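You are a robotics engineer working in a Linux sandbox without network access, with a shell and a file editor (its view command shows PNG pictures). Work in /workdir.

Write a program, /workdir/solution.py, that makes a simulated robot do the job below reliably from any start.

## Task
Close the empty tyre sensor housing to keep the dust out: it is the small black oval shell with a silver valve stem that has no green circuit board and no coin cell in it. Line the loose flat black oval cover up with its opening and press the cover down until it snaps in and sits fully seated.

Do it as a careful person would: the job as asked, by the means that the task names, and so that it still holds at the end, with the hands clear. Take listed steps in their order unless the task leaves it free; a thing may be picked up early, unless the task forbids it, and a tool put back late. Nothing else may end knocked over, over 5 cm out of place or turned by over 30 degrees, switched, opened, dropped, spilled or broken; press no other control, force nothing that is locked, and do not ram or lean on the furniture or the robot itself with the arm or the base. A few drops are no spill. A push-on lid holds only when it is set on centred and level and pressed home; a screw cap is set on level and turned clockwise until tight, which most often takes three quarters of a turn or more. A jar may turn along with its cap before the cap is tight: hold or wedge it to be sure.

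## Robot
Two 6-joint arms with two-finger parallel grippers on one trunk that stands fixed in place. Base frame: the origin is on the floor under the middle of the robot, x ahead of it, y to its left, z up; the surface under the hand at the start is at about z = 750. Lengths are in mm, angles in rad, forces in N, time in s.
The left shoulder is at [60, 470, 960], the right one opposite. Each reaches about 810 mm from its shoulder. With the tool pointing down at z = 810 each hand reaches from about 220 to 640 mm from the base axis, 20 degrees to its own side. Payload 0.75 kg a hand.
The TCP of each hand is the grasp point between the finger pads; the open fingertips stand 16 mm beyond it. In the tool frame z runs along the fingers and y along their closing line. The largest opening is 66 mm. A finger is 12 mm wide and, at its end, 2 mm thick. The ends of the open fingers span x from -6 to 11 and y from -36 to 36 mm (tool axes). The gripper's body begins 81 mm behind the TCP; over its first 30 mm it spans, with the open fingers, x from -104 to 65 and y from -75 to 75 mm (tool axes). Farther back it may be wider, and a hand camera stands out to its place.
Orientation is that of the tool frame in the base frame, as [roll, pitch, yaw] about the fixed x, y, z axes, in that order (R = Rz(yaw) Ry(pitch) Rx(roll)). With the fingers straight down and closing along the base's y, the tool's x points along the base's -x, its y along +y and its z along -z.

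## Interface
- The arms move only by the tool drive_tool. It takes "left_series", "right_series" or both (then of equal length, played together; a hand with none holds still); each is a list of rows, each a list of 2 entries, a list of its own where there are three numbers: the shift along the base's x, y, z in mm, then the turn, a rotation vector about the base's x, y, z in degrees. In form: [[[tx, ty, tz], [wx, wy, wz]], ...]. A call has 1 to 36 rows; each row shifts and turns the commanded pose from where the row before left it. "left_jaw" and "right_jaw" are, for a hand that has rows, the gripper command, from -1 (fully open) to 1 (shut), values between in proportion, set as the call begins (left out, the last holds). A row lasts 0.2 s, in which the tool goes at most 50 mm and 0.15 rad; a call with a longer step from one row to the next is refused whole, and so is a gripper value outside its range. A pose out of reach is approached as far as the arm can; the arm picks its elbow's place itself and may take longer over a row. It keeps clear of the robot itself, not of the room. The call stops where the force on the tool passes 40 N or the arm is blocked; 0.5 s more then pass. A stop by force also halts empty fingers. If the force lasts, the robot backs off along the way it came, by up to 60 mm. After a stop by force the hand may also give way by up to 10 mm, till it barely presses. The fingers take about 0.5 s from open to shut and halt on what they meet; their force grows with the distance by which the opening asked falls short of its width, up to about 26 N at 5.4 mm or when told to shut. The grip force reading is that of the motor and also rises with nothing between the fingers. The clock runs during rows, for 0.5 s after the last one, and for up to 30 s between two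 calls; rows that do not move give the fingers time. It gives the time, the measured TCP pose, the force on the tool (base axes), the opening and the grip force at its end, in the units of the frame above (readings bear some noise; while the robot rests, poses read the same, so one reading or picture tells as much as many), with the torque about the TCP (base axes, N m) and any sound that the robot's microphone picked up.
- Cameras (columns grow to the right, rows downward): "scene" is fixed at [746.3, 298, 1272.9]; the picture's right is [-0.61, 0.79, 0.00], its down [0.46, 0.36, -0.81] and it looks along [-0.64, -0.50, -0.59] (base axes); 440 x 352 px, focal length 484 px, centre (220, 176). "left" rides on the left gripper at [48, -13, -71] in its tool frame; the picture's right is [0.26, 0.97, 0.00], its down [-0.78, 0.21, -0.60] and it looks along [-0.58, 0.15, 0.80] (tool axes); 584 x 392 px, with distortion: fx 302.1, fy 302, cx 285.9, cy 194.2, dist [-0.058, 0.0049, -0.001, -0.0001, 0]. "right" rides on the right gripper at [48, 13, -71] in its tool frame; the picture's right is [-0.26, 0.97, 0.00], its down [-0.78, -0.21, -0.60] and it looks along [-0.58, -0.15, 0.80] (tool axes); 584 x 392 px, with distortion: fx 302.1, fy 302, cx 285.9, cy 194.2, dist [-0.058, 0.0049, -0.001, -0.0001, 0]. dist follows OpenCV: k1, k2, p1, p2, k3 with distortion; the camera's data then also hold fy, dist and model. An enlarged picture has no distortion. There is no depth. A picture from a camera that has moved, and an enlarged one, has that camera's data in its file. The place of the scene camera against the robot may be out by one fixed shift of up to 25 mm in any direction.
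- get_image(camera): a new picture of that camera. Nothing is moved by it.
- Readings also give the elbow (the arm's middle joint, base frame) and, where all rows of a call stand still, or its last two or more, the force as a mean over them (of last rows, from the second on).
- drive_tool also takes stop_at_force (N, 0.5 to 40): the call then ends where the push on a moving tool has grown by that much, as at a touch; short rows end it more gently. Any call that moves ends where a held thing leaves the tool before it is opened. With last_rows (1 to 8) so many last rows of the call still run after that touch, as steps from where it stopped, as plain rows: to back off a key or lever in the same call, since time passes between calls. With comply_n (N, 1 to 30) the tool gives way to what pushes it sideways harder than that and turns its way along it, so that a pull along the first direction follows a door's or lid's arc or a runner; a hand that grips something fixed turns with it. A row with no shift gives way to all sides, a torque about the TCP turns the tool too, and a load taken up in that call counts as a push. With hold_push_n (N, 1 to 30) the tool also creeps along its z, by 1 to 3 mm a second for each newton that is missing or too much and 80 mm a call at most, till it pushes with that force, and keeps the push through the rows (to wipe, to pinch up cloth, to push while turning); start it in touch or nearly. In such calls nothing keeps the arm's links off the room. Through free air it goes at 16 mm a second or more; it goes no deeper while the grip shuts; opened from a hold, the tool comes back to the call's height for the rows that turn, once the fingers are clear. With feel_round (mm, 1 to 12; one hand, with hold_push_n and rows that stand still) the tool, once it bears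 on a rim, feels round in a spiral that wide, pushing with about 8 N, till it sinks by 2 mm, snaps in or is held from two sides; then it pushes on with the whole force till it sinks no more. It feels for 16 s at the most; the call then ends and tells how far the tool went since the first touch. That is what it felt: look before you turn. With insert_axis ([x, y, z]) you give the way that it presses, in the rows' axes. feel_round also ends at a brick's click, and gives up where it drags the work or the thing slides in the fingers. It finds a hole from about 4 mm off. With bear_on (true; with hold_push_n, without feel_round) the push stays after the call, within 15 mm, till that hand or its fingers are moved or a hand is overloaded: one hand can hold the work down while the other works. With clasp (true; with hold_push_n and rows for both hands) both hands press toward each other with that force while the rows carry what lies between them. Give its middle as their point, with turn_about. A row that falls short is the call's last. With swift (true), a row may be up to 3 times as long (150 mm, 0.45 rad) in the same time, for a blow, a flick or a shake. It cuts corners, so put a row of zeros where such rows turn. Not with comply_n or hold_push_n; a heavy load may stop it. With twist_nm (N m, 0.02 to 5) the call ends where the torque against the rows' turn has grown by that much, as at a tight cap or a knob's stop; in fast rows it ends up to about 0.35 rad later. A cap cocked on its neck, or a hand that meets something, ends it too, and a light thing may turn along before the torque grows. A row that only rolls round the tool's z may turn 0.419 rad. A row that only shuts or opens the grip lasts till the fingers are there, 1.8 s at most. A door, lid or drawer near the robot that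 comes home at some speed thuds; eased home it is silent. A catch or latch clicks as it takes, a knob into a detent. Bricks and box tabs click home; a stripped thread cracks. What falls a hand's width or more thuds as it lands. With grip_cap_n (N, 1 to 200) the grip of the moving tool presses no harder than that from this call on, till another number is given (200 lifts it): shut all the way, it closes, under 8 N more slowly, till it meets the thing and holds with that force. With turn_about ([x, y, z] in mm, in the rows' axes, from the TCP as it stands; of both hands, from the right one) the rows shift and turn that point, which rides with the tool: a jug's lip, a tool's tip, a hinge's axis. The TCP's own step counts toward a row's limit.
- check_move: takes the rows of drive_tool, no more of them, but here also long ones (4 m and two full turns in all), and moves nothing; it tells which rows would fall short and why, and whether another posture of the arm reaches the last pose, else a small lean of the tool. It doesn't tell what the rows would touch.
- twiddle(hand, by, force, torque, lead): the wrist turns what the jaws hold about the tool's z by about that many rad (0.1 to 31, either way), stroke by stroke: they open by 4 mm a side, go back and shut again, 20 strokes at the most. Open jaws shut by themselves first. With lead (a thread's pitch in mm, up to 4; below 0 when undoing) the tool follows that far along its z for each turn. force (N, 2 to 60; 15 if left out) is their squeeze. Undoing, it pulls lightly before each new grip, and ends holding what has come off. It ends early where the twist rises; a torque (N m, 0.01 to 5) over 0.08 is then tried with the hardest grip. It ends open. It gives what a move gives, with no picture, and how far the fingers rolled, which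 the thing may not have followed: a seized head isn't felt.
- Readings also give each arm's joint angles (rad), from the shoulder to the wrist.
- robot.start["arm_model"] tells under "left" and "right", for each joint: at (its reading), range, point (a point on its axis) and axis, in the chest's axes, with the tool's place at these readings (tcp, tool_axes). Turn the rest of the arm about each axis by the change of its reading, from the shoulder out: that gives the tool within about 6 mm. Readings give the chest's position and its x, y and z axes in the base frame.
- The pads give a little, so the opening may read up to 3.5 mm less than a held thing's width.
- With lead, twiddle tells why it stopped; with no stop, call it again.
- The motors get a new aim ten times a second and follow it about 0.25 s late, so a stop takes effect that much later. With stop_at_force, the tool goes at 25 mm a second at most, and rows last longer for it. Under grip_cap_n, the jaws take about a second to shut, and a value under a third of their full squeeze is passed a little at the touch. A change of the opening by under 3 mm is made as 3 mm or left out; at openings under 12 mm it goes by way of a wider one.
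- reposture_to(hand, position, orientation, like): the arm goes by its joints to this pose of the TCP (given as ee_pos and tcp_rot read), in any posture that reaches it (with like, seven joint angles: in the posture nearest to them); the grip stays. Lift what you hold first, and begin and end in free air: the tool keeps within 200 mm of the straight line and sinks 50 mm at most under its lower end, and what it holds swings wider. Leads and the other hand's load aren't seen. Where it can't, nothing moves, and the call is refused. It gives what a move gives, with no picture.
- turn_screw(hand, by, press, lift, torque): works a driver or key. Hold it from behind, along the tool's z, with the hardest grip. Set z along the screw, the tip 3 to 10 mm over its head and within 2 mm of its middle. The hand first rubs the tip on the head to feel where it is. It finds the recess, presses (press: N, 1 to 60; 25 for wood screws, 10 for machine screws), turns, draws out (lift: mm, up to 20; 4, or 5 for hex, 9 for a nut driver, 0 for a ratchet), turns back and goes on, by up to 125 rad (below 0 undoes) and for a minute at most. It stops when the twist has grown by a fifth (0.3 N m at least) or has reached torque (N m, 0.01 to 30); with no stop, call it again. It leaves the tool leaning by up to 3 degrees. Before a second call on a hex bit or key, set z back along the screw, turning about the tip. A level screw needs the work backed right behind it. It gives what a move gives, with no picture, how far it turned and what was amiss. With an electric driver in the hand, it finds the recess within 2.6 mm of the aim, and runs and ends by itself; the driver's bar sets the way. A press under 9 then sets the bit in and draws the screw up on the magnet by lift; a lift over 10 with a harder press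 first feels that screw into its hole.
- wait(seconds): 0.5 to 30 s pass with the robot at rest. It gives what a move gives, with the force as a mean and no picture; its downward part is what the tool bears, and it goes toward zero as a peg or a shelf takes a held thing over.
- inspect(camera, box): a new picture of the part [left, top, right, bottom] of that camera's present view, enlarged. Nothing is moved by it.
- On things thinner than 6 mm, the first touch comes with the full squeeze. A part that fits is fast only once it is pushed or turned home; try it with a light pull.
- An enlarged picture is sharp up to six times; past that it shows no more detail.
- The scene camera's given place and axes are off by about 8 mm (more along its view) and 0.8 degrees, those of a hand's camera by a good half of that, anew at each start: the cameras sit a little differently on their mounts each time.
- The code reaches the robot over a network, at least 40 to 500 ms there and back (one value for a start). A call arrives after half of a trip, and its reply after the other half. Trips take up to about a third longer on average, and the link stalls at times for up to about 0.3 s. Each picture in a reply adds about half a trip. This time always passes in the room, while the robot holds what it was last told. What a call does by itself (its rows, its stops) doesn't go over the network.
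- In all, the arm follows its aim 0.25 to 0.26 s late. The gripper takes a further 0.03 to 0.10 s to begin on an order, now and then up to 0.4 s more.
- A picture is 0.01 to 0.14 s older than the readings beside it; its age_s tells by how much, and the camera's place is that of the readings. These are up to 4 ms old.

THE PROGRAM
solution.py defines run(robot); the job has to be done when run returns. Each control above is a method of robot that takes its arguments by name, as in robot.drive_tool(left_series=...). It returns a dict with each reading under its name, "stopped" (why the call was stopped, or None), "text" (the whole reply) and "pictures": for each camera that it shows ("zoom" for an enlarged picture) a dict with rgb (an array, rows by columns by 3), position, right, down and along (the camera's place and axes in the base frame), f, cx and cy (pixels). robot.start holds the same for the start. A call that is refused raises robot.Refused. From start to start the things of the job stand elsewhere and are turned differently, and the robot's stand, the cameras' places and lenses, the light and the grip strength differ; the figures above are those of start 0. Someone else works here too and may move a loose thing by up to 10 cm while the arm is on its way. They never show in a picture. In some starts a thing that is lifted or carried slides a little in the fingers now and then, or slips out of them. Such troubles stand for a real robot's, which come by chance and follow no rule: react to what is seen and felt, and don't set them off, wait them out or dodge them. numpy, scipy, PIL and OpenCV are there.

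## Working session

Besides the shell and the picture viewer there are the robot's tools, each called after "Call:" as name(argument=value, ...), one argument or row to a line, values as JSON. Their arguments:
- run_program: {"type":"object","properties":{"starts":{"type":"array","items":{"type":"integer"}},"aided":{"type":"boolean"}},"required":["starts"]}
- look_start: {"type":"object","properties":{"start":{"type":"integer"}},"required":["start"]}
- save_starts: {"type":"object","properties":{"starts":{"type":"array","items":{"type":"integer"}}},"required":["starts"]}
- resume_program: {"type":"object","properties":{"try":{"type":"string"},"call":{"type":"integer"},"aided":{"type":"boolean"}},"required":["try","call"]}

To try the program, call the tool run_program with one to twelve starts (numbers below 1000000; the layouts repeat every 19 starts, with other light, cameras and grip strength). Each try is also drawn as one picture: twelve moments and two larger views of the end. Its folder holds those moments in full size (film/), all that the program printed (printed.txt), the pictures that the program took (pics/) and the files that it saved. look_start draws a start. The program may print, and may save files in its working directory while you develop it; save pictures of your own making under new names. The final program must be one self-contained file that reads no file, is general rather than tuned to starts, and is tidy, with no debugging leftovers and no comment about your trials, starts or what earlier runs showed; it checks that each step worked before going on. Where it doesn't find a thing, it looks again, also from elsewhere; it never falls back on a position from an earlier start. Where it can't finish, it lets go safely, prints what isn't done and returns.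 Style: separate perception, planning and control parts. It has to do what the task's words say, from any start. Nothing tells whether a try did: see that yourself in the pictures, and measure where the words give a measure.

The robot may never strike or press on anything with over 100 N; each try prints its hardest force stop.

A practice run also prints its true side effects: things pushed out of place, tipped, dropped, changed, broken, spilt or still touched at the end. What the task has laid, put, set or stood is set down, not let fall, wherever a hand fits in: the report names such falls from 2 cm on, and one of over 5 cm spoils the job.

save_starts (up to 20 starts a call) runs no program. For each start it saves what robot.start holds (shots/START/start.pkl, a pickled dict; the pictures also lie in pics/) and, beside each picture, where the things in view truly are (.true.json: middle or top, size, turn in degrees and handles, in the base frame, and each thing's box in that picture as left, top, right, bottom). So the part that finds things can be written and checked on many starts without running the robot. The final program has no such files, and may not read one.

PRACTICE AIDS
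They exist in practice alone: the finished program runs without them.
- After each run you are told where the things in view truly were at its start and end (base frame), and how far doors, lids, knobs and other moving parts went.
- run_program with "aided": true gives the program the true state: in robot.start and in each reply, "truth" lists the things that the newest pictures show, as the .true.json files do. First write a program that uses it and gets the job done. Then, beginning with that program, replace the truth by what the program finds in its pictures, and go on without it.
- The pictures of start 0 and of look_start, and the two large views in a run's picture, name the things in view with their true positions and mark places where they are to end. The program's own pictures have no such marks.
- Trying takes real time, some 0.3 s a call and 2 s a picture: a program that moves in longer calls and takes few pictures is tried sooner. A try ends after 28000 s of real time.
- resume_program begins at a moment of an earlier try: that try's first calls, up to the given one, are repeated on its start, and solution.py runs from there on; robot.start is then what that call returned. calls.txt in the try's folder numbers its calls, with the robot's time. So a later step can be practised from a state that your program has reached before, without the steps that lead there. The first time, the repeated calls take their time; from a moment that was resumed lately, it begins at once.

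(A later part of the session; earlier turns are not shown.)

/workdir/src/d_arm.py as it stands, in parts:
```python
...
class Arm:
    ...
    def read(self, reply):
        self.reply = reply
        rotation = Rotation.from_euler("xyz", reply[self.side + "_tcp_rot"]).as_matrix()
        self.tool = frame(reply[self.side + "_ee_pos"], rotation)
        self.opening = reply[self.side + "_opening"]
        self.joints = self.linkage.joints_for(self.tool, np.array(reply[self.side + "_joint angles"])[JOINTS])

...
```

View /workdir/v/a.png

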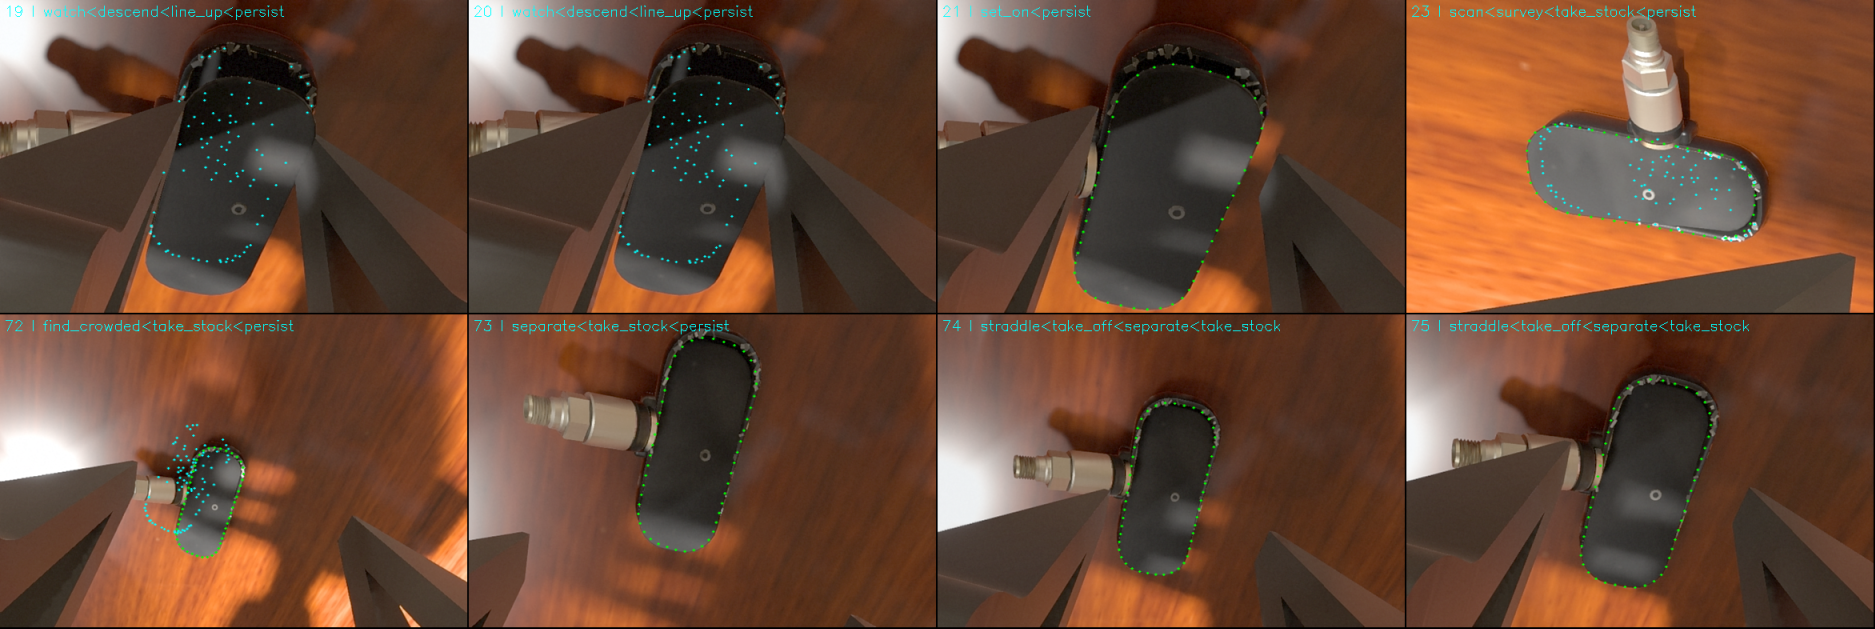

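```bash
cd /workdir; cat src/b_vision.py
```

```text
# ---------------------------------------------------------------- perception

def redness(rgb):
    """How much redder each pixel is than grey plastic; full glare, which only the table gives, counts as red."""
    red, green, _ = cv2.split(cv2.GaussianBlur(rgb, (0, 0), 0.6))
    lit = (green > 15) & (red < 200)
    grey = np.percentile(red[lit] / green[lit], 2) if lit.any() else 1.0
    return np.maximum(np.maximum(red - grey * green, 0), 2 * (red - 195)).astype(np.float32)


class View:
    """A picture, the pose of its camera, and which parts of it are free of known things in front."""

    def __init__(self, picture, camera):
        self.rgb = np.asarray(picture["rgb"], np.float32)
        self.camera = camera
        self.focal = np.array([picture["f"], picture.get("fy", picture["f"])], float)
        self.centre = np.array([picture["cx"], picture["cy"]], float) - 0.5
        self.radial = np.array(picture.get("dist", (0, 0)), float)[:2]
        self.size = np.array(self.rgb.shape[1::-1])
        self.red = redness(self.rgb)
        self.table = np.clip((self.red - 4) / 14, 0, 1)
        self.free = np.ones_like(self.red)

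    def project(self, pose, points):
        """The pixels of points that are given in the frame `pose`."""
        local = apply(inverse(self.camera) @ pose, points)
        flat = local[..., :2] / np.maximum(local[..., 2:], 1e-3)
        square = np.minimum((flat ** 2).sum(axis=-1, keepdims=True), 2.5)
        return flat * (1 + self.radial[0] * square + self.radial[1] * square ** 2) * self.focal + self.centre

    def cast(self, pose, pixels, heights):
        """The x and y in the frame `pose` at which the pixels of an enlarged picture lie, for each height."""
        camera = inverse(pose) @ self.camera
        rays = np.c_[(pixels - self.centre) / self.focal, np.ones(len(pixels))] @ camera[:3, :3].T
        return camera[:2, 3] + rays[:, :2] / rays[:, 2:] * (np.reshape(heights, (-1, 1, 1)) - camera[2, 3])

    def scale(self, pose):
        """Pixels per mm at the origin of `pose`."""
        return self.focal[0] / max((inverse(self.camera) @ pose)[2, 3], 40.0)

    def sample(self, image, pixels):
        pixels = np.atleast_2d(pixels).astype(np.float32)
        return cv2.remap(image, pixels[..., 0], pixels[..., 1], cv2.INTER_LINEAR, borderValue=(np.nan,) * 4)

    def without(self, pose, *bodies):
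        """This view with the given convex bodies masked out."""
        view = copy.copy(self)
        view.free = self.free.copy()
        for corners in bodies:
            pixels = np.round(np.clip(self.project(pose, corners), -2e4, 2e4)).astype(np.int32)
            cv2.fillConvexPoly(view.free, cv2.convexHull(pixels), 0)
        return view

    def shows(self, pixels):
        return self.sample(self.free, pixels).reshape(pixels.shape[:-1]) > 0.99


def camera_pose(picture):
    axes = np.array([picture["right"], picture["down"], picture["along"]]).T
    return frame(picture["position"], Rotation.from_matrix(axes).as_matrix())


def peak_offset(before, at, after):
    """Where the parabola through three samples has its top, in samples from the middle one."""
    return np.clip(0.5 * (before - after) / np.minimum(before - 2 * at + after, -1e-6), -0.5, 0.5)


def solve(residuals, start, spread, noise):
    """Robust least squares for values that are expected within about `spread` of zero."""
    values = np.array(start, float)
    stiffness = np.eye(len(values)) / np.square(spread)
    for _ in range(6):
        misfit = residuals(values) / noise
        slope = np.array([residuals(values + d) / noise - misfit for d in np.eye(len(values)) * 1e-3]) / 1e-3
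        weighted = slope / (1 + (misfit / 2) ** 2)
        step = np.linalg.solve(weighted @ slope.T + stiffness, weighted @ misfit + stiffness @ values)
        values -= step
        if np.abs(step).max() < 0.005:
            break
    return values


def search_ovals(view, plane, reach, angles, step, count):
    """The poses on a plane, within `reach` of its origin, that look most like a black oval on the table."""
    half = np.ceil((COVER.outline[0] / 2 + 6) / step) * step
    places = grid(reach[0] + half, reach[1] + half, step)
    pixels = view.project(plane, places)
    top = np.where(view.shows(pixels), view.sample(view.table, pixels) - 0.5, 0).astype(np.float32)
    layers = []
    for angle in angles:
        distance = oval_distance(apply(turn(Z, -angle), grid(half, half, step)), *COVER.outline) - 0.5
        inside = (distance < 0) * np.where(distance > -5, 3.0, 1.0)
        outside = 1.0 * ((distance > 0) & (distance < 5))
        kernel = outside / outside.sum() - inside / inside.sum()
        layers.append(cv2.matchTemplate(top, kernel.astype(np.float32), cv2.TM_CCORR))
    border = int(half / step)
    places, scores, best = places[border:-border, border:-border], np.max(layers, axis=0), np.argmax(layers, axis=0)
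    poses = []
    while len(poses) < count and scores.max() > 0.2:
        peak = np.unravel_index(scores.argmax(), scores.shape)
        poses.append(plane @ upright(*places[peak], angles[best[peak]]))
        scores[np.linalg.norm(places - places[peak], axis=-1) < 30] = 0
    return poses


# ---- the cover, by the outline of its top

def outline_points(outline, count=160):
    """Evenly spread points of an outline, and their outward normals."""
    ring = oval(*outline)
    ring = np.vstack([ring, ring[:1]])
    way = np.r_[0, np.cumsum(np.linalg.norm(np.diff(ring, axis=0), axis=1))]
    points = np.array([np.interp(np.arange(count) / count * way[-1], way, values) for values in ring.T]).T
    normals = np.cross(np.roll(points, -1, axis=0) - np.roll(points, 1, axis=0), Z)
    return points, normals / np.linalg.norm(normals, axis=1, keepdims=True)


def find_edges(view, pixels, normals, reach):
    """Near each pixel, the first step outward from grey plastic to red table or dark shade, and if there is one."""
    steps = np.arange(-np.ceil(reach) - 4.5, np.ceil(reach) + 4.6, 0.5)
    tangents = np.c_[-normals[:, 1], normals[:, 0]]
    lines = pixels[:, None] + steps[None, :, None] * normals[:, None]
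    image = np.dstack([view.red, view.rgb[..., 2]])
    profiles = np.mean([view.sample(image, lines + k * tangents[:, None]) for k in range(-3, 4)], axis=0)
    red, blue = np.lib.stride_tricks.sliding_window_view(profiles.transpose(2, 0, 1), 17, axis=2)
    kernel = np.arange(-8, 9) * np.exp(-0.5 * (np.arange(-8, 9) / 2.4) ** 2)
    kernel /= kernel[9:].sum()
    rise = np.nan_to_num(np.maximum(red @ kernel, 0) + 0.7 * np.maximum(-blue @ kernel, 0))
    before, at, after = rise[:, :-2], rise[:, 1:-1], rise[:, 2:]
    clutter = np.nan_to_num(3 * red[:, 1:-1, 0] + 0.2 * blue[:, 1:-1, 0]) + 4
    peaks = np.where((at >= before) & (at >= after), at / (at + clutter), 0)
    first = np.maximum.accumulate(np.pad(peaks, ((0, 0), (1, 0)))[:, :-1], axis=1) < 0.25
    scores = peaks * np.where(first, 1, 0.3) * np.exp(-0.5 * (steps[9:-9] / reach) ** 2)
    best = np.arange(len(pixels)), scores.argmax(axis=1)
    offset = steps[9:-9][best[1]] + 0.5 * peak_offset(before[best], at[best], after[best])
    return pixels + offset[:, None] * normals, peaks[best] > 0.2


def fit_cover(view, guess, spread, reaches):
    """Fit the cover's outline to the picture; gives its pose and the share of the visible outline that was found.

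    `spread` tells how far the guess may be off along and about its own axes, and `reaches` how far
    to search in each round. A seventh value takes up how far the picture's blur shifts all edges.
    """
    points, outward = outline_points(COVER.outline)
    values, scale, share = np.zeros(7), view.scale(guess), 0.0
    for reach in reaches:
        reach = max(reach * scale, 2.0)
        pose = guess @ from_vector(values[:6])
        pixels = view.project(pose, points)
        tangents = view.project(pose, points + 0.1 * np.cross(Z, outward)) - pixels
        normals = np.c_[-tangents[:, 1], tangents[:, 0]] / np.linalg.norm(tangents, axis=1, keepdims=True)
        usable = view.shows(pixels + 4 * normals) & view.shows(pixels)
        edges, found = find_edges(view, pixels, normals, reach)
        found &= usable
        if found.sum() < 25:
            return pose, 0.0

        def residuals(v):
            return ((view.project(guess @ from_vector(v[:6]), points) - edges) * normals).sum(axis=1)[found] + v[6]

        values = solve(residuals, values, np.r_[spread, 0.5], max(reach / 5, 0.6))
        share = np.sum(np.abs(residuals(values)) < max(1.2, 0.3 * scale)) / usable.sum()
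    return guess @ from_vector(values[:6]), share


def looks_plain(view, pose):
    """Whether the oval at a pose is evenly grey, apart from the mark near the cover's middle."""
    places = grid(28, 11, 0.25)
    pixels = view.project(pose, places)
    wanted = view.shows(pixels) & (np.abs(places[..., 0]) > 4) & (oval_distance(places, *COVER.outline) < -5)
    if wanted.mean() < 0.3:
        return False
    light = np.log(cv2.GaussianBlur(np.nan_to_num(view.sample(view.rgb, pixels))[..., 1], (0, 0), 1) + 15)
    marks = np.abs(light - cv2.medianBlur(light, 5)) + cv2.morphologyEx(light, cv2.MORPH_TOPHAT, np.ones((9, 9)))
    return np.mean(marks[wanted] > 0.25) < 0.01 and view.sample(view.table, pixels)[wanted].mean() < 0.4


def locate_cover(view, guess, reach):
    """The cover's pose from a guess that is off by up to `reach`, or None where it isn't to be seen."""
    starts = search_ovals(view, guess, (reach, reach), range(-15, 16, 3), 1.0, 1) + [guess]
    fits = [fit_cover(view, start, [3, 3, 8, 4, 4, 3], (3, 2, 1.5, 0.7, 0.5)) for start in starts]
    pose, share = max(fits, key=lambda fit: fit[1])
    return pose if share > 0.7 and looks_plain(view, pose) else None


def locate_held_cover(view, tips, guess):
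    """The cover's pose between the fingertips, or None. Turned starts keep the fit off the edges of shadows."""
    spread = [3, 0.5, 1, 1.5, 5, 2]
    best = fit_cover(view, tips @ guess, spread, (5, 3, 1.5, 0.7, 0.5))
    for angle in (-5, -2, 2, 5):
        fit = fit_cover(view, tips @ turn(Z, angle) @ guess, spread, (2, 1.5, 0.7, 0.5))
        if fit[1] > best[1] + 0.05:
            best = fit
    return inverse(tips) @ best[0] if best[1] > 0.75 else None


def has_slid(view, pose):
    """Whether the held cover is no longer at its pose in the picture, judged by its free end."""
    fits = [fit_cover(view, pose, [1, 0.3, 0.3, 0.3, 2, 0.5], reaches) for reaches in ((0.5, 0.5), (3, 1.5, 0.5))]
    found, share = max(fits, key=lambda fit: fit[1])
    moved = np.linalg.norm(view.project(found, -32 * X) - view.project(pose, -32 * X)) / view.scale(pose)
    return share < 0.6 or moved > 0.7


# ---- a cover that may lean on the housing, black on black, by its mark

def find_mark(view, plane, reach):
    """The pixel that looks most like the cover's mark within `reach` of a plane's origin, and how much so."""
    pixels = view.project(plane, grid(reach + 5, reach + 5, 0.25))
    light = np.log(cv2.GaussianBlur(np.nan_to_num(view.sample(view.rgb, pixels))[..., 1], (0, 0), 1) + 15)
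    light = cv2.morphologyEx(light, cv2.MORPH_TOPHAT, np.ones((15, 15)))
    ring = np.exp(-((np.linalg.norm(grid(5, 5, 0.25), axis=-1) - 1.25) / 0.7) ** 2).astype(np.float32)
    pixels = pixels[20:-20, 20:-20]
    grey = view.sample(cv2.blur(view.free * (1 - view.table), (15, 15)), pixels) > 0.2
    scores = cv2.matchTemplate(light, ring, cv2.TM_CCOEFF_NORMED) * grey
    return pixels[np.unravel_index(scores.argmax(), scores.shape)], scores.max()


def marked_poses(view, mark, rests):
    """The poses that put the cover's mark at a pixel, for each way in which it may rest over the table."""
    for rest, angle in product(rests, range(0, 360, 3)):
        pose = upright(0, 0, TABLE_HEIGHT + COVER.height, angle) @ rest
        place = apply(pose, MARK)
        yield shift(*view.cast(frame(), mark[None], place[2])[0, 0] - place[:2]) @ pose


def locate_by_mark(view, guess, reach, rests):
    """The rough pose of a cover within `reach` of a guess that rests in one of the given ways, or None."""
    mark, likeness = find_mark(view, level(guess), reach + 5)
    points, outward = outline_points(COVER.outline, 60)
    rings = points + np.reshape([-3, -1, 1, 3], (4, 1, 1)) * outward
    light = cv2.GaussianBlur(np.log(view.rgb[..., 1] + 15), (0, 0), 0.3 * view.scale(guess))

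    def score(pose):
        pixels = view.project(pose, rings)
        table, brightness = (np.nan_to_num(view.sample(image, pixels)) for image in (view.table, light))
        edge = np.minimum(np.abs(brightness[2] - brightness[1]) / 0.3, 1)
        return np.mean(([-2, -2, 1, 1] @ table + edge) * view.shows(pixels).all(axis=0)) / 2

    pose = max(marked_poses(view, mark, rests), key=score)
    return pose if likeness > 0.8 and score(pose) > 0.3 else None


def locate_resting_cover(view, guess, reach):
    """The rough pose of a cover that lies on the table or on the housing, or leans, or None."""
    leans = [turn(Y, pitch) @ turn(X, roll) for pitch, roll in product(range(-30, 31, 10), range(-36, 37, 18))]
    rests = [shift(z=-apply(lean, oval(*COVER.outline))[:, 2].min()) @ lean for lean in leans]
    rests.append(shift(z=HOUSING.height))
    return locate_by_mark(view, guess, reach, [shift(z=error) @ rest for rest in rests for error in (-3, 3)])


def locate_seated_cover(view, guess, reach):
    return locate_by_mark(view, guess, reach, [shift(z=HOUSING.height)])


# ---- the housing, by its specks

PATTERN_STEP = 0.2


def find_specks(view, scale):
    """The pixels at the middle of light specks; lines and edges give none."""
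    sigma = 0.45 * scale
    light = cv2.GaussianBlur(np.log(view.rgb[..., 1] + view.rgb[..., 2] + 30), (0, 0), sigma)
    xx, yy, xy = (cv2.Sobel(light, cv2.CV_32F, *order) * sigma ** 2 / 4 for order in ((2, 0), (0, 2), (1, 1)))
    bulge = cv2.GaussianBlur(np.maximum(-(xx + yy) / 2 - np.hypot((xx - yy) / 2, xy), 0), (0, 0), sigma / 2)
    peaks = (bulge == cv2.dilate(bulge, np.ones((5, 5)))) & (bulge > 0.012) & (view.free > 0)
    rows, columns = np.add(np.nonzero(peaks[1:-1, 1:-1]), 1)
    return np.c_[columns + peak_offset(*(bulge[rows, columns + k] for k in (-1, 0, 1))),
                 rows + peak_offset(*(bulge[rows + k, columns] for k in (-1, 0, 1)))]


def vote_poses(view, specks, guess, reach, angles, heights, count):
    """The poses near a guess for which most pairs of a known and a seen speck agree."""
    cell, candidates = 0.5, []
    half = int(reach / cell)
    size = 2 * half + 1
    for height in heights:
        places = view.cast(guess, specks, SPECKS[:, 2] + height)
        for angle in angles:
            cells = np.round((places - apply(turn(Z, angle), SPECKS)[:, None, :2]) / cell).reshape(-1, 2) + half
            cells = cells[((cells >= 0) & (cells < size)).all(axis=1)].astype(int)
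            votes = np.bincount(cells @ [size, 1], minlength=size ** 2).reshape(size, size).astype(np.float32)
            votes = cv2.GaussianBlur(votes, (0, 0), 0.9) - cv2.GaussianBlur(votes, (0, 0), 3)
            x, y = (np.array(np.unravel_index(votes.argmax(), votes.shape)) - half) * cell
            candidates.append((votes.max(), guess @ upright(x, y, height, angle)))
    return [pose for _, pose in sorted(candidates, key=lambda candidate: -candidate[0])[:count]]


def fit_specks(view, specks, guess, play):
    """Fit the known specks to the seen ones; gives the pose, and which of them match and which are in view.

    `play` tells how far the guess may be off in tilt; its height may be off by a little more.
    """
    values, scale, tree = np.zeros(6), view.scale(guess), cKDTree(specks)
    for reach in (1.2, 1.2, 0.9, 0.9, 0.6, 0.5, 0.5):
        pixels = view.project(guess @ from_vector(values), SPECKS)
        distance, nearest = tree.query(pixels)
        visible = view.shows(pixels)
        paired = visible & (distance < reach * scale)
        if paired.sum() < 3:
            break

        def residuals(v):
            return (view.project(guess @ from_vector(v), SPECKS[paired]) - specks[nearest[paired]]).ravel()

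        values = solve(residuals, values, np.array([3, 3, 1.6 * play, play, play, 3]), reach * scale / 3)
    return guess @ from_vector(values), visible & (distance < 0.35 * scale), visible


def match_housing(view, guess, reach, angles, heights, play):
    """The best of several fits of the housing's specks."""
    specks = find_specks(view, view.scale(guess))
    if len(specks) < 3:
        return guess, np.zeros(len(SPECKS), bool), np.ones(len(SPECKS), bool)
    starts = vote_poses(view, specks, guess, reach, angles, heights, 6)
    return max((fit_specks(view, specks, start, play) for start in starts), key=lambda fit: fit[1].sum())


def locate_housing(view, guess, reach):
    """The empty housing's pose from a guess that is off by up to `reach` and may be end for end, or None."""
    pose, matched, visible = match_housing(view, guess, reach, np.r_[-15:16:3, 165:196:3], (-14, -7, 0, 7, 14), 5)
    on_floor = matched & (SPECKS[:, 2] < -4)
    return pose if matched.sum() >= 12 + 0.2 * visible.sum() and on_floor.sum() >= 4 else None


def locate_covered_housing(view, cover, guess):
    """The housing's pose by the specks that a cover leaves in sight, or None where too few show."""
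    view = view.without(cover, hull_of(COVER, 0.5))
    pose, matched, visible = match_housing(view, guess, 25, range(-15, 16, 3), (-7, 0, 7), 3)
    return level(pose) if matched.sum() >= max(7, 0.38 * visible.sum()) else None


def rim_pattern(view, housing, margin):
    """The fine pattern in the plane of the housing's rim, seen from above, and where it is in view."""
    places = grid(34 + margin, 16 + margin, PATTERN_STEP) + 0.3 * Z
    pixels = view.project(housing, places)
    seen = view.shows(pixels).astype(np.float32)
    light = np.log(np.nan_to_num(view.sample(view.rgb, pixels))[..., 1:].sum(axis=-1) + 30) * seen
    fine, coarse = (cv2.GaussianBlur(light, (0, 0), sigma) / (cv2.GaussianBlur(seen, (0, 0), sigma) + 1e-3)
                    for sigma in (1.2, 5))
    return np.clip(fine - coarse, -0.25, 0.25) * seen, seen


def learn_rim(view, housing):
    """The pattern of the rim alone, and the band that it fills."""
    pattern, seen = rim_pattern(view, housing, 0)
    band = seen * (np.abs(oval_distance(grid(34, 16, PATTERN_STEP), *HOUSING.outline) + 1.5) < 1.3)
    return pattern * band, band


def follow_rim(view, rim, guess, reach):
    """The housing's pose by what shows of its rim, from a guess that is shifted by up to `reach`, or None."""
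    known, band = rim
    pattern, seen = rim_pattern(view, guess, reach)
    shared, known_energy, seen_energy = (cv2.matchTemplate(image, template, cv2.TM_CCORR) for image, template in
                                         ((pattern, known), (seen, known ** 2), (pattern ** 2, band)))
    floor = 0.02 * np.sum(known ** 2)
    scores = shared / np.sqrt((np.abs(known_energy) + floor) * (np.abs(seen_energy) + floor))
    row, column = np.add(np.unravel_index(scores[1:-1, 1:-1].argmax(), np.subtract(scores.shape, 2)), 1)
    peak = np.array([column + peak_offset(*scores[row, column - 1:column + 2]),
                     row + peak_offset(*scores[row - 1:row + 2, column])])
    rivals = scores.copy()
    rivals[max(row - 5, 0):row + 6, max(column - 5, 0):column + 6] = 0
    distinct = scores[row, column] > max(0.3, rivals.max() + 0.08)
    return guess @ shift(*peak * PATTERN_STEP - reach) if distinct else None


LOCATE = {HOUSING: locate_housing, COVER: locate_cover,
          RESTING_COVER: locate_resting_cover, SEATED_COVER: locate_seated_cover}


# ---- the fingers

def finger_edges(opening):
    """Points along the end and the far edge of each finger, in the frame between the fingertips."""
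    lines = np.array([[(5.2, -0.2, 0), (-5.9, -0.2, 0)], [(-5.9, -0.2, 0), (-13.7, 2.1, 22)]]) + [0, opening / 2, 0]
    lines = np.vstack([lines, lines[:, ::-1] * [1, -1, 1]])
    part = np.linspace(0.1, 0.9, 12)[None, :, None]
    return lines[:, :1] * (1 - part) + lines[:, 1:] * part


def finger_bodies(opening):
    """The corners of both fingers with a small margin, in the frame between the fingertips."""
    corners = np.array([(5.6, -0.6, -0.4), (-6.3, -0.6, -0.4), (5.6, 2.4, -0.4), (-6.3, 2.4, -0.4),
                        (14, -0.6, 50), (-25, -0.6, 50), (14, 26, 50), (-25, 26, 50)]) + [0, opening / 2, 0]
    return corners, corners * [1, -1, 1]


def locate_camera(pictures, mount, opening):
    """Where a hand's camera truly sits, from the open fingers in pictures with different backgrounds."""
    view = View(pictures[0], mount)
    contrast = np.mean([np.log(np.float32(picture["rgb"]) + 8) @ np.float32([1.3, -0.35, -0.65])
                        for picture in pictures], axis=0)
    lines = finger_edges(opening)
    points = lines.reshape(-1, 3)
    along = np.diff(view.project(frame(), lines[:, [0, -1]]), axis=1)[:, 0]
    normals = np.c_[along[:, 1], -along[:, 0]] / np.linalg.norm(along, axis=1)[:, None]
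    normals = np.repeat(normals, lines.shape[1], axis=0)
    offset = np.zeros(3)
    for step, blur, cap in ((1.0, 1.5, 0.5), (0.08, 0.8, 1.0)):
        smooth = cv2.GaussianBlur(contrast, (0, 0), blur)
        trials = offset + step * np.mgrid[-18:19, -18:19, -18:19].reshape(3, -1).T
        pixels = view.project(frame(), points[:, None] + trials[None]).reshape(len(points), 37, -1, 2)
        rise = [view.sample(smooth, line + 1.3 * blur * normal) - view.sample(smooth, line - 1.3 * blur * normal)
                for line, normal in zip(pixels, normals)]
        offset = trials[np.argmax(np.clip(np.nan_to_num(rise), -0.2, cap).sum(axis=0))]
    return shift(*-offset) @ mount
```

```bash
cd /workdir; cat > insp.py <<'EOF'
import glob,re,sys,numpy as np
rows=[]
for f in sorted(glob.glob('runs/*/dbg.txt')):
    run=f.split('/')[1]
    if int(run[:3])<int(sys.argv[1]): continue
    L=open(f).read().splitlines()
    for i,l in enumerate(L):
        if 'INSPECT' in l:
            v=[float(x) for x in re.search(r'\[(.*?)\]',l).group(1).split()]
            al=re.findall(r'float64\((.*?)\)',l)
            n=0;zs=[];out='';fs=[]
            for m in L[i+1:i+70]:
                if 'press_harder 3' in m:
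                    n+=1; zs.append(float(re.search(r' z ([\d.]+)',m).group(1))); fs.append(float(re.search(r', ([-\d.]+)\]',m).group(1)))
                if 'touch moved' in m and n==0: z0=float(re.search(r' z ([\d.]+)',m).group(1))
                if 'SETBACK' in m: out=m; break
                if 'INSPECT' in m: break
                if 'press_harder -' in m: 
                    k=L.index(m,i)
                    out=' '.join(x for x in L[k+1:k+4] if 'SETBACK' in x); break
            # truth
            tc=th=None
            for m in L[:i][::-1]:
                if tc is None and 'truth r cover' in m: tc=m
                if tc is not None: break
            for m in L[i:]:
                if 'truth housing' in m: th=m;break
            print(run,np.round(v,1),[round(float(a),2) for a in al],'n',n,'sink',round(z0-zs[-1],1) if zs else None,'F',fs[-1] if fs else None,out[:45])
EOF
python3 insp.py 40
```

```text
040_start11 [ 0.2 -0.2  2.7  0.4 -0.3 -0.2] [] n 5 sink 1.1 F 22.6 
040_start11 [ 3.7  1.8  1.5  0.4 -0.   2.8] [] n 0 sink None F None 
040_start12 [-0.8 -0.2  2.6  0.1 -0.1  0.3] [] n 6 sink 2.0 F 24.7 
040_start12 [-1.2 -0.8  1.4  0.1 -0.5  0.6] [] n 0 sink None F None 
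040_start13 [-0.2  0.1  2.8  0.2  0.7 -0.5] [] n 4 sink 1.4 F 19.1 
040_start13 [-0.  -1.5  1.6  0.3  0.1 -0. ] [] n 0 sink None F None 
040_start15 [0.1 0.  2.6 0.  0.3 1. ] [] n 4 sink 1.2 F 21.9 
040_start15 [-0.9 -0.8  1.5 -0.2 -0.1  0.4] [] n 0 sink None F None 
040_start2 [-0.3 -0.3  2.7 -0.  -0.2 -0.6] [] n 5 sink 1.2 F 19.8 
040_start2 [-0.3 -0.3  1.6 -0.3  0.1 -1.3] [] n 0 sink None F None 
040_start7 [ 0.1  0.2  2.6 -0.  -0.5  0.8] [] n 4 sink 1.5 F 16.6 
040_start7 [-0.1 -2.3  1.4  0.3 -0.1  2.4] [] n 0 sink None F None 
041_start11 [-0.7  0.   2.5  0.1  0.1 -0.3] [] n 0 sink None F None SETBACK the cover lies askew on the housing
041_start11 [-0.9 -0.1  2.4  0.2 -1.1 -0.3] [] n 4 sink 1.2 F 17.5 
041_start13 [ 0.   0.   2.7 -0.   0.5 -0.5] [] n 3 sink 1.3 F 16.0 
043_start13 [ 1.1 -0.1  2.8  0.3  2.2 -0.8] [] n 4 sink 1.2 F 20.9 
044_start0 [-0.8  0.2  2.5  0.2 -0.3 -0.7] [] n 5 sink 1.7 F 21.9 
044_start10 [-0.6 -0.2  2.5  0.2 -0.5  0.2] [] n 6 sink 1.7 F 20.8 
044_start14 [-0.4 -0.2  2.4  0.2 -1.1 -0.5] [] n 3 sink 1.2 F 16.7 
045_start1 [-0.2  0.   2.6  0.   0.1  0.3] [] n 3 sink 1.2 F 21.1 
045_start10 [-0.8 -0.4  2.6  0.2  0.5 -0.2] [] n 4 sink 1.4 F 18.0 
045_start16 [-0.1 -0.5  2.4  0.5 -0.7  0.6] [] n 5 sink 1.2 F 22.0 
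045_start18 [-0.5 -0.3  2.5  0.4 -0.4  0.1] [] n 5 sink 1.5 F 21.8 
045_start3 [-1.1  1.3  2.5  0.5 -0.  -0.4] [] n 0 sink None F None SETBACK the cover lies askew on the housing
045_start4 [ 1.  -0.2  2.8 -0.3  0.9 -0.9] [] n 5 sink 1.3 F 22.9 
045_start5 [-0.9  0.5  2.5  0.  -0.3  0.2] [] n 3 sink 1.4 F 13.6 
045_start6 [ 1.  -0.   2.8 -0.   2.   0.1] [] n 3 sink 1.0 F 17.6 
045_start9 [-0.4 -0.1  2.4  0.1 -0.4  0.7] [] n 5 sink 1.6 F 21.2 
046_start100 [-1.   0.6  2.5 -0.2 -0.4  0.3] [1.03, 0.79] n 5 sink 1.4 F 22.4 
046_start102 [-0.9 -0.2  2.5 -0.1  0.1 -0. ] [0.86, 0.25] n 6 sink 2.1 F 24.7 
046_start103 [-0.7  0.1  2.5  0.   0.2  0.2] [0.68, 0.19] n 4 sink 1.1 F 18.5 
046_start104 [-0.3 -0.1  2.5  0.4 -0.3 -0.5] [0.28, 0.37] n 5 sink 1.7 F 22.9 
046_start105 [-0.7 -0.4  2.6  0.4 -0.1 -0.2] [0.66, 0.49] n 3 sink 1.4 F 14.9 
046_start106 [-0.6  0.1  2.4  0.2 -0.1  0.1] [0.62, 0.18] n 3 sink 1.3 F 16.2 
046_start107 [-1.  -0.2  2.5 -0.2 -0.7 -1. ] [0.95, 0.76] n 5 sink 1.8 F 20.6 
046_start108 [-0.1 -0.2  2.4 -0.1 -1.3 -0.3] [0.06, 0.31] n 5 sink 1.7 F 21.4 
046_start109 [ 0.  -0.5  2.4  0.2 -0.2 -0.1] [0.03, 0.59] n 5 sink 1.4 F 22.2 
046_start110 [-1.   0.2  2.6 -0.   0.4  0.5] [1.01, 0.42] n 3 sink 1.4 F 15.7 
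046_start111 [ 0.1 -0.2  2.5  0.3 -0.5  1.7] [0.11, 1.09] n 4 sink 1.5 F 23.3 
047_start101 [-0.7 -0.   2.6 -0.2 -0.5 -0.5] [0.69, 0.27] n 4 sink 0.6 F 15.3 
047_start22 [-0.5 -0.1  2.4  0.1 -0.2  0.2] [0.51, 0.2] n 5 sink 1.4 F 24.3 
047_start5 [-0.9  0.4  2.5 -0.1 -0.5  0.2] [0.9, 0.49] n 4 sink 1.2 F 18.0 
048_start112 [-0.5  0.4  2.4  0.3 -0.2  0.2] [0.52, 0.43] n 5 sink 1.3 F 22.2 
048_start113 [-0.5 -0.1  2.4  0.4 -0.7 -0.1] [0.47, 0.17] n 6 sink 2.0 F 26.1 
048_start114 [-1.1 -0.   2.5  0.1  0.   0. ] [1.07, 0.04] n 5 sink 1.3 F 20.6 
048_start115 [ 1.  -0.2  2.7 -0.3  1.3 -0.6] [1.03, 0.55] n 3 sink 0.9 F 16.5 
048_start116 [-0.6  0.2  2.6 -0.4 -0.2 -0.2] [0.64, 0.32] n 5 sink 1.6 F 21.8 
048_start117 [-0.2 -0.1  2.4 -0.4 -0.3 -0.8] [0.2, 0.54] n 4 sink 1.5 F 17.9 
048_start118 [-0.5 -0.1  2.5  0.1 -0.9 -0.7] [0.54, 0.46] n 4 sink 0.8 F 16.9 
048_start119 [-0.6  0.7  2.4 -0.3 -0.8 -0.1] [0.61, 0.74] n 5 sink 1.4 F 22.5 
048_start120 [ 1.6 -0.3  2.7 -0.1  1.8  0.5] [1.61, 0.55] n 5 sink 0.8 F 21.8 
048_start121 [-0.4 -0.1  2.5  0.3 -0.7 -0.3] [0.44, 0.28] n 4 sink 1.6 F 20.4 
048_start122 [-0.8  0.1  2.5 -0.1 -0.2  0.4] [0.75, 0.33] n 5 sink 1.2 F 21.8 
048_start123 [-0.6 -0.4  2.5  0.1 -0.7 -0.3] [0.64, 0.5] n 6 sink 1.5 F 25.7 
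049_start140 [-1.4 -0.3  2.6  0.2  0.5 -0.3] [1.36, 0.46] n 5 sink 1.9 F 20.6 
049_start144 [-0.6  0.6  2.6  0.2  0.2  0.2] [0.63, 0.68] n 3 sink 1.2 F 17.7 
049_start145 [-0.3  0.4  2.5  0.3 -0.4 -0.4] [0.3, 0.58] n 5 sink 1.5 F 22.0 
049_start146 [-1.  -0.   2.4  0.  -1.2 -0.5] [1.0, 0.29] n 5 sink 1.8 F 21.9 
049_start159 [ 0.5 -0.2  2.3  0.3 -2.1 -0.8] [0.52, 0.54] n 4 sink 0.5 F 17.8 
049_start163 [-0.  -0.   2.5 -0.1  0.3 -2.4] [0.05, 1.33] n 6 sink 1.4 F 28.8 
049_start164 [-0.7  0.2  2.4  0.1 -0.6  0. ] [0.72, 0.25] n 4 sink 1.5 F 18.3 
049_start165 [-0.8 -0.2  2.5  0.4 -0.7 -0.5] [0.83, 0.44] n 5 sink 1.9 F 22.1 
054_start201 [-0.4 -0.1  2.4  0.3 -0.3  0.1] [0.43, 0.16] n 4 sink 1.6 F 18.7 
054_start202 [-0.4 -0.1  2.5 -0.2  0.5  0.1] [0.4, 0.16] n 4 sink 1.8 F 23.1 
054_start212 [-0.4 -0.1  2.4 -0.1 -0.5 -0.8] [0.42, 0.51] n 5 sink 1.3 F 22.6 
054_start213 [ 0.4 -0.3  2.6  0.1  0.7 -0.1] [0.39, 0.3] n 5 sink 1.3 F 22.0 
054_start214 [-0.7  0.4  2.5 -0.1 -0.8  0.4] [0.72, 0.63] n 5 sink 1.5 F 23.8 
054_start215 [ 0.8 -0.3  2.8  0.   1.2 -0.2] [0.84, 0.45] n 5 sink 1.0 F 24.3 
054_start216 [-0.2  0.3  2.4  0.3 -0.6 -0.7] [0.17, 0.68] n 3 sink 1.3 F 14.7 
054_start217 [-0.8  0.2  2.5  0.2 -0.2  0.1] [0.85, 0.27] n 5 sink 1.3 F 22.2 
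058_start11 [-0.4  0.3  2.5 -0.  -0.1  0. ] [0.39, 0.34] n 5 sink 1.7 F 23.2 
058_start12 [-0.9 -0.1  2.4  0.1 -0.   0.2] [0.88, 0.16] n 5 sink 1.7 F 21.4 
058_start17 [-1.2 -0.2  2.4  0.2 -0.2  0.1] [1.23, 0.29] n 4 sink 1.5 F 21.2 
058_start2 [-0.2  0.2  2.5  0.   0.3 -0.1] [0.22, 0.21] n 4 sink 1.1 F 20.0 
058_start7 [-0.4  0.7  2.5  0.1 -0.2 -1.9] [0.43, 1.7] n 0 sink None F None SETBACK the cover lies askew on the housing
059_start10 [-2.6 -2.   2.5 -0.2 -0.8  0.9] [2.65, 2.42] n 0 sink None F None SETBACK the cover lies askew on the housing
059_start10 [-0.2 -0.4  2.6  0.4  0.8 -2. ] [0.22, 1.49] n 7 sink 1.7 F 27.8 
059_start24 [-0.8  0.2  2.4  0.  -0.6 -4. ] [0.77, 2.27] n 0 sink None F None SETBACK the cover lies askew on the housing
059_start29 [-0.6 -0.4  2.6  0.3 -0.1 -2.6] [0.56, 1.81] n 0 sink None F None SETBACK the cover lies askew on the housing
059_start43 [-0.6  0.8  2.5 -0.4 -0.2  2.6] [0.6, 2.13] n 0 sink None F None SETBACK the cover lies askew on the housing
059_start48 [ 0.4  1.5  2.7  0.2  0.3 -0.5] [0.39, 1.75] n 0 sink None F None SETBACK the cover lies askew on the housing
059_start5 [-3.2  0.4  2.5  0.3 -0.3  3. ] [3.2, 1.98] n 0 sink None F None SETBACK the cover lies askew on the housing
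059_start5 [-1.3  0.2  2.5  0.2 -0.2 -3.4] [1.32, 2.01] n 0 sink None F None SETBACK the cover lies askew on the housing
059_start62 [-0.9  0.   2.5 -0.1  0.   5.2] [0.89, 2.76] n 0 sink None F None SETBACK the cover lies askew on the housing
059_start67 [ 0.1 -0.1  2.7  0.2  1.3 -3.1] [0.1, 1.69] n 0 sink None F None SETBACK the cover lies askew on the housing
064_start309 [-0.9  0.6  2.5  0.1 -0.6 -0.1] [0.89, 0.64] n 3 sink 1.2 F 16.6 
065_start309 [-1.   0.1  2.3 -0.2 -0.4 -1.7] [0.96, 1.0] n 4 sink 1.1 F 20.6 
065_start312 [-0.   0.2  2.4  0.1 -0.2  0.3] [0.02, 0.39] n 5 sink 1.3 F 26.1 
065_start313 [-0.6 -0.3  2.4  0.4 -1.1  0.1] [0.63, 0.37] n 5 sink 1.9 F 24.8 
065_start314 [-0.7 -0.2  2.6  0.1 -0.   0. ] [0.7, 0.25] n 4 sink 1.6 F 21.3 
065_start315 [-0.9  0.3  2.5  0.1 -0.  -0. ] [0.89, 0.31] n 4 sink 1.3 F 20.0 
065_start316 [-0.8 -0.1  2.4  0.2 -0.4  0.2] [0.78, 0.24] n 4 sink 1.8 F 19.8 
065_start317 [ 0.   0.3  2.4  0.  -0.9 -0.1] [0.01, 0.3] n 5 sink 1.6 F 21.0 
065_start318 [-0.7 -0.4  2.5  0.1 -0.7 -0.5] [0.66, 0.6] n 5 sink 1.6 F 26.0 
065_start319 [-0.6  0.6  2.5 -0.   0.2  0.4] [0.59, 0.76] n 3 sink 1.5 F 17.8 
065_start320 [-0.3 -0.   2.5  0.1 -0.4 -1.1] [0.33, 0.58] n 3 sink 1.0 F 18.8 
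065_start321 [-0.  -0.6  2.4  0.1 -0.1  0.2] [0.02, 0.75] n 5 sink 1.6 F 22.3 
065_start322 [ 0.9 -0.1  2.7 -0.1  1.3 -0.4] [0.86, 0.3] n 5 sink 1.5 F 20.5 
066_start325 [-0.2 -0.2  2.6  0.2  0.2 -0.9] [0.22, 0.72] n 4 sink 1.5 F 18.9 
066_start328 [-1.1  0.1  2.5 -0.  -0.5  0.2] [1.07, 0.23] n 4 sink 1.5 F 21.2 
066_start329 [-0.6  0.3  2.6 -0.2  0.8  0.7] [0.62, 0.66] n 4 sink 0.9 F 18.9 
066_start330 [-0.5  0.1  2.5  0.  -0.3 -0.3] [0.54, 0.2] n 4 sink 1.4 F 20.5 
066_start333 [-0.2 -0.2  2.7  0.4  0.5 -0.7] [0.19, 0.61] n 5 sink 1.9 F 22.4 
066_start334 [-0.8  0.2  2.4  0.1  0.1 -0.7] [0.78, 0.53] n 5 sink 1.2 F 21.7 
066_start336 [-0.8  0.5  2.4 -0.1 -0.6  0. ] [0.77, 0.5] n 6 sink 2.1 F 23.2 
066_start344 [ 0.6 -0.4  2.8 -0.2  1.7 -0.9] [0.63, 0.9] n 5 sink 1.3 F 20.6 
066_start348 [ 0.3  0.2  2.6 -0.2  0.8 -0.4] [0.32, 0.43] n 5 sink 1.7 F 20.7 
066_start355 [-0.8  0.   2.4 -0.1 -0.7  0.2] [0.81, 0.09] n 5 sink 1.5 F 18.3 
066_start367 [-1.8 -0.5  2.6 -0.2  0.8 -0.4] [1.78, 0.72] n 9 sink 3.8 F 30.0 SETBACK the cover did not snap in
066_start386 [-0.3  0.1  2.5 -0.3 -0.4  0.1] [0.29, 0.16] n 4 sink 1.4 F 18.3 
```

```bash
cd /workdir; cat > insp2.py <<'EOF'
import glob,re,sys,numpy as np
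rows=[]
def tr(l):
    m=re.search(r'\[(.*?)\] ([-\d.]+)',l); return np.array([float(x) for x in m.group(1).split(',')]),float(m.group(2))
for f in sorted(glob.glob('runs/*/dbg.txt')):
    run=f.split('/')[1]
    if int(run[:3])<44 or run[:3]=='059': continue
    L=open(f).read().splitlines()
    for i,l in enumerate(L):
        if 'INSPECT' in l:
            v=[float(x) for x in re.search(r'\[(.*?)\]',l).group(1).split()]
            tc=next((m for m in L[:i][::-1] if 'truth r cover' in m),None)
            th=next((m for m in L[:i][::-1] if 'truth housing' in m),None)
            th2=next((m for m in L[i:] if 'truth housing' in m),None)
            if tc is None or th is None: continue
            c,cy=tr(tc);h,hy=tr(th)
            if th2: 
                h2,hy2=tr(th2)
                if np.linalg.norm(h2-h)>3: h,hy=h2,hy2
            if abs(c[2]-762)>1: continue
            head=float(re.search(r'abs \[.*?\] ([-\d.]+)',L[i-1]).group(1))
            a=np.radians(hy);ax=np.array([np.cos(a),np.sin(a)])
            if ax@[np.cos(np.radians(head)),np.sin(np.radians(head))]<0: ax=-ax
            d=(c-h)[:2]
            # last watch
            w=next((m for m in L[:i][::-1] if 'watch' in m),None)
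            rel=[float(x) for x in re.search(r'rel \[(.*?)\]',w).group(1).split()]
            hold=next((m for m in L[:i][::-1] if 'measure_hold' in m),None)
            hr=[float(x) for x in re.search(r'rel \[(.*?)\]',hold).group(1).split()]
            rows.append((v[0],v[4],d@ax,hr[4],hr[2],rel[0]-hr[0],rel[2]))
            print(run,v[0],v[4],'truth',round(d@ax,1),'hold',hr[0],hr[2],hr[4],'hous',rel[0],rel[2])
R=np.array(rows);print(len(R),R.mean(0),R.std(0))
print(np.corrcoef(R.T).round(2))
A=np.c_[np.ones(len(R)),R[:,0],R[:,1]];c=np.linalg.lstsq(A,R[:,2],rcond=None)[0];print(c,(R[:,2]-A@c).std())
EOF
python3 insp2.py
```

```text
044_start0 -0.8 -0.31 truth 0.3 hold -20.11 2.07 1.21 hous -19.67 -7.17
044_start10 -0.6 -0.46 truth -0.7 hold -17.12 2.15 0.08 hous -17.15 -6.91
044_start14 -0.4 -1.08 truth -0.4 hold -21.57 0.62 -1.04 hous -20.8 -8.17
045_start1 -0.21 0.12 truth 0.2 hold -20.25 2.3 0.6 hous -19.87 -8.5
045_start10 -0.8 0.48 truth -0.5 hold -18.63 1.73 -1.01 hous -17.66 -8.68
045_start16 -0.11 -0.7 truth -0.0 hold -18.45 0.92 0.4 hous -18.66 -7.76
045_start18 -0.53 -0.38 truth -0.7 hold -17.86 1.98 0.53 hous -17.79 -6.38
045_start4 1.03 0.91 truth 0.4 hold -18.23 -0.88 -7.04 hous -17.58 -9.85
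045_start5 -0.88 -0.3 truth -0.8 hold -20.2 2.01 -0.71 hous -19.93 -6.73
045_start6 0.95 1.97 truth -0.0 hold -21.84 1.98 -0.31 hous -21.36 -6.87
045_start9 -0.35 -0.39 truth -0.0 hold -19.1 1.0 0.43 hous -18.57 -8.54
046_start100 -1.03 -0.39 truth 0.3 hold -19.81 2.14 0.09 hous -19.18 -5.99
046_start103 -0.68 0.2 truth 0.3 hold -19.42 1.39 -1.6 hous -19.24 -7.28
046_start104 -0.28 -0.33 truth -0.0 hold -19.76 0.53 -3.44 hous -19.51 -8.91
046_start105 -0.66 -0.12 truth 0.3 hold -20.8 2.29 0.28 hous -20.21 -7.2
046_start106 -0.62 -0.08 truth -0.2 hold -20.13 2.37 0.02 hous -19.52 -6.8
046_start107 -0.95 -0.74 truth -0.5 hold -20.6 2.61 0.66 hous -20.55 -6.31
046_start108 -0.06 -1.31 truth 0.4 hold -19.32 2.92 0.27 hous -19.44 -6.29
046_start109 0.03 -0.21 truth -0.4 hold -19.0 1.95 0.47 hous -19.02 -7.29
046_start110 -1.01 0.37 truth 0.2 hold -19.65 2.17 -0.31 hous -19.11 -6.83
046_start111 0.11 -0.5 truth -0.3 hold -17.08 1.09 -5.89 hous -15.28 -10.21
047_start101 -0.69 -0.47 truth -0.0 hold -20.93 1.68 0.02 hous -21.27 -5.9
047_start22 -0.51 -0.24 truth 0.0 hold -20.09 2.12 0.24 hous -20.37 -7.14
047_start5 -0.9 -0.48 truth 0.3 hold -19.13 2.87 0.31 hous -19.26 -6.49
048_start112 -0.52 -0.22 truth -0.0 hold -20.67 2.01 -0.5 hous -20.53 -7.87
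048_start113 -0.47 -0.71 truth -0.1 hold -19.26 1.37 0.07 hous -18.88 -7.95
048_start114 -1.07 0.04 truth -0.6 hold -19.19 1.64 0.49 hous -18.83 -8.06
048_start115 1.03 1.3 truth 0.2 hold -19.12 2.51 -0.92 hous -18.42 -8.21
048_start116 -0.64 -0.25 truth -0.7 hold -19.84 2.25 -0.1 hous -18.99 -8.09
048_start117 -0.2 -0.33 truth 0.0 hold -20.11 1.15 0.1 hous -20.45 -8.0
048_start118 -0.54 -0.94 truth 0.0 hold -20.74 2.75 -0.07 hous -20.49 -8.11
048_start119 -0.61 -0.77 truth -1.0 hold -19.66 2.39 0.8 hous -19.14 -5.45
048_start120 1.61 1.84 truth -0.7 hold -20.13 1.25 -5.39 hous -19.42 -10.03
048_start121 -0.44 -0.67 truth -0.0 hold -21.86 1.53 0.09 hous -22.07 -7.13
048_start122 -0.75 -0.2 truth 0.3 hold -18.28 0.87 -4.66 hous -17.81 -9.12
048_start123 -0.64 -0.73 truth -0.0 hold -20.96 0.59 0.85 hous -20.26 -10.21
049_start144 -0.63 0.21 truth -0.5 hold -19.38 1.97 -5.56 hous -15.44 -15.53
049_start145 -0.3 -0.36 truth -0.7 hold -22.73 1.83 0.49 hous -21.89 -5.97
049_start146 -1.0 -1.22 truth -0.3 hold -19.24 2.52 -0.62 hous -18.42 -5.82
049_start159 0.52 -2.11 truth -0.0 hold -20.5 1.69 -0.05 hous -20.45 -7.54
049_start163 -0.05 0.28 truth 0.7 hold -19.43 2.71 -3.39 hous -18.71 -5.41
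049_start164 -0.72 -0.63 truth -0.5 hold -20.04 1.5 -3.24 hous -18.95 -7.43
049_start165 -0.83 -0.68 truth 0.0 hold -21.93 3.34 0.16 hous -21.44 -6.61
054_start201 -0.43 -0.32 truth -0.7 hold -18.86 3.02 0.58 hous -18.99 -5.98
054_start212 -0.42 -0.49 truth 0.0 hold -20.17 1.71 0.27 hous -20.37 -7.66
054_start213 0.39 0.67 truth -0.9 hold -18.79 2.51 1.46 hous -18.61 -6.86
054_start214 -0.72 -0.76 truth 0.3 hold -20.05 2.81 0.87 hous -20.2 -6.27
054_start215 0.84 1.15 truth -0.0 hold -21.65 2.17 0.13 hous -21.41 -7.07
054_start216 -0.17 -0.57 truth -0.3 hold -19.49 1.93 -0.07 hous -20.11 -6.48
054_start217 -0.85 -0.15 truth 0.3 hold -21.41 2.38 0.34 hous -21.09 -6.76
058_start11 -0.39 -0.06 truth -0.2 hold -21.8 1.96 0.03 hous -22.32 -6.25
058_start12 -0.88 -0.02 truth 0.2 hold -18.55 0.76 -7.26 hous -17.57 -9.29
058_start17 -1.23 -0.19 truth -0.2 hold -19.51 -0.77 -8.15 hous -18.49 -9.22
058_start2 -0.22 0.33 truth 0.7 hold -18.86 2.19 0.42 hous -19.3 -6.45
058_start7 -0.43 -0.22 truth -0.7 hold -21.58 1.74 -5.3 hous -20.88 -8.78
064_start309 -0.89 -0.55 truth 0.3 hold -20.54 2.8 0.66 hous -20.15 -4.77
065_start309 -0.96 -0.35 truth 0.3 hold -17.1 2.42 0.64 hous -16.62 -6.23
065_start312 -0.02 -0.17 truth 1.2 hold -20.34 2.47 0.56 hous -21.12 -7.18
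065_start313 -0.63 -1.12 truth -0.0 hold -19.2 1.0 -0.33 hous -18.48 -8.85
065_start314 -0.7 -0.05 truth 0.3 hold -18.87 1.88 0.4 hous -18.49 -6.63
065_start315 -0.89 -0.04 truth -0.2 hold -19.28 2.46 0.04 hous -18.74 -8.29
065_start316 -0.78 -0.38 truth -0.5 hold -19.75 1.58 -0.18 hous -19.17 -7.97
065_start317 0.01 -0.9 truth -0.3 hold -20.49 2.54 0.01 hous -20.35 -6.64
065_start318 -0.66 -0.71 truth -0.4 hold -20.62 1.33 -2.41 hous -19.36 -9.08
065_start319 -0.59 0.18 truth 0.2 hold -20.34 2.72 0.47 hous -20.56 -5.84
065_start320 -0.33 -0.39 truth -0.3 hold -18.84 2.36 -0.14 hous -18.57 -5.77
065_start321 -0.02 -0.12 truth 0.2 hold -21.64 1.2 -1.86 hous -21.44 -7.81
065_start322 0.86 1.28 truth -0.1 hold -20.67 1.45 0.47 hous -20.16 -7.73
066_start325 -0.22 0.21 truth 0.0 hold -19.21 2.0 0.11 hous -18.72 -7.24
066_start328 -1.07 -0.53 truth 0.3 hold -21.13 2.67 0.25 hous -20.51 -6.66
066_start329 -0.62 0.8 truth -0.0 hold -21.63 1.96 0.56 hous -20.51 -8.63
066_start330 -0.54 -0.33 truth 0.5 hold -19.41 2.4 0.41 hous -18.98 -6.23
066_start333 -0.19 0.53 truth -0.7 hold -19.19 2.07 -0.5 hous -18.74 -7.1
066_start334 -0.78 0.14 truth -0.2 hold -19.23 2.58 0.27 hous -18.79 -5.12
066_start336 -0.77 -0.56 truth 0.4 hold -21.42 0.37 -3.53 hous -20.85 -7.68
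066_start344 0.63 1.7 truth 0.1 hold -18.33 1.88 -3.88 hous -16.66 -9.67
066_start348 0.32 0.81 truth 0.0 hold -19.85 1.51 0.02 hous -20.49 -6.46
066_start355 -0.81 -0.72 truth -0.3 hold -20.4 2.52 -0.35 hous -19.8 -8.01
066_start367 -1.78 0.75 truth -2.0 hold -18.39 1.6 -5.09 hous -16.88 -9.29
066_start386 -0.29 -0.45 truth 0.2 hold -19.11 2.41 0.21 hous -18.88 -6.18
80 [-0.405375   -0.152375   -0.10705356 -0.83825     1.880875    0.42375
 -7.485875  ] [0.57666919 0.69897826 0.45924105 2.15700184 0.7680677  0.63440006
 1.53260048]
[[ 1.    0.5   0.14 -0.08 -0.13 -0.11 -0.13]
 [ 0.5   1.   -0.04 -0.24 -0.08  0.19 -0.21]
 [ 0.14 -0.04  1.    0.12  0.03 -0.29  0.16]
 [-0.08 -0.24  0.12  1.    0.61 -0.55  0.62]
 [-0.13 -0.08  0.03  0.61  1.   -0.19  0.53]
 [-0.11  0.19 -0.29 -0.55 -0.19  1.   -0.69]
 [-0.13 -0.21  0.16  0.62  0.53 -0.69  1.  ]]
[-0.05400473  0.16687491 -0.09580369] 0.4511628884676484
```

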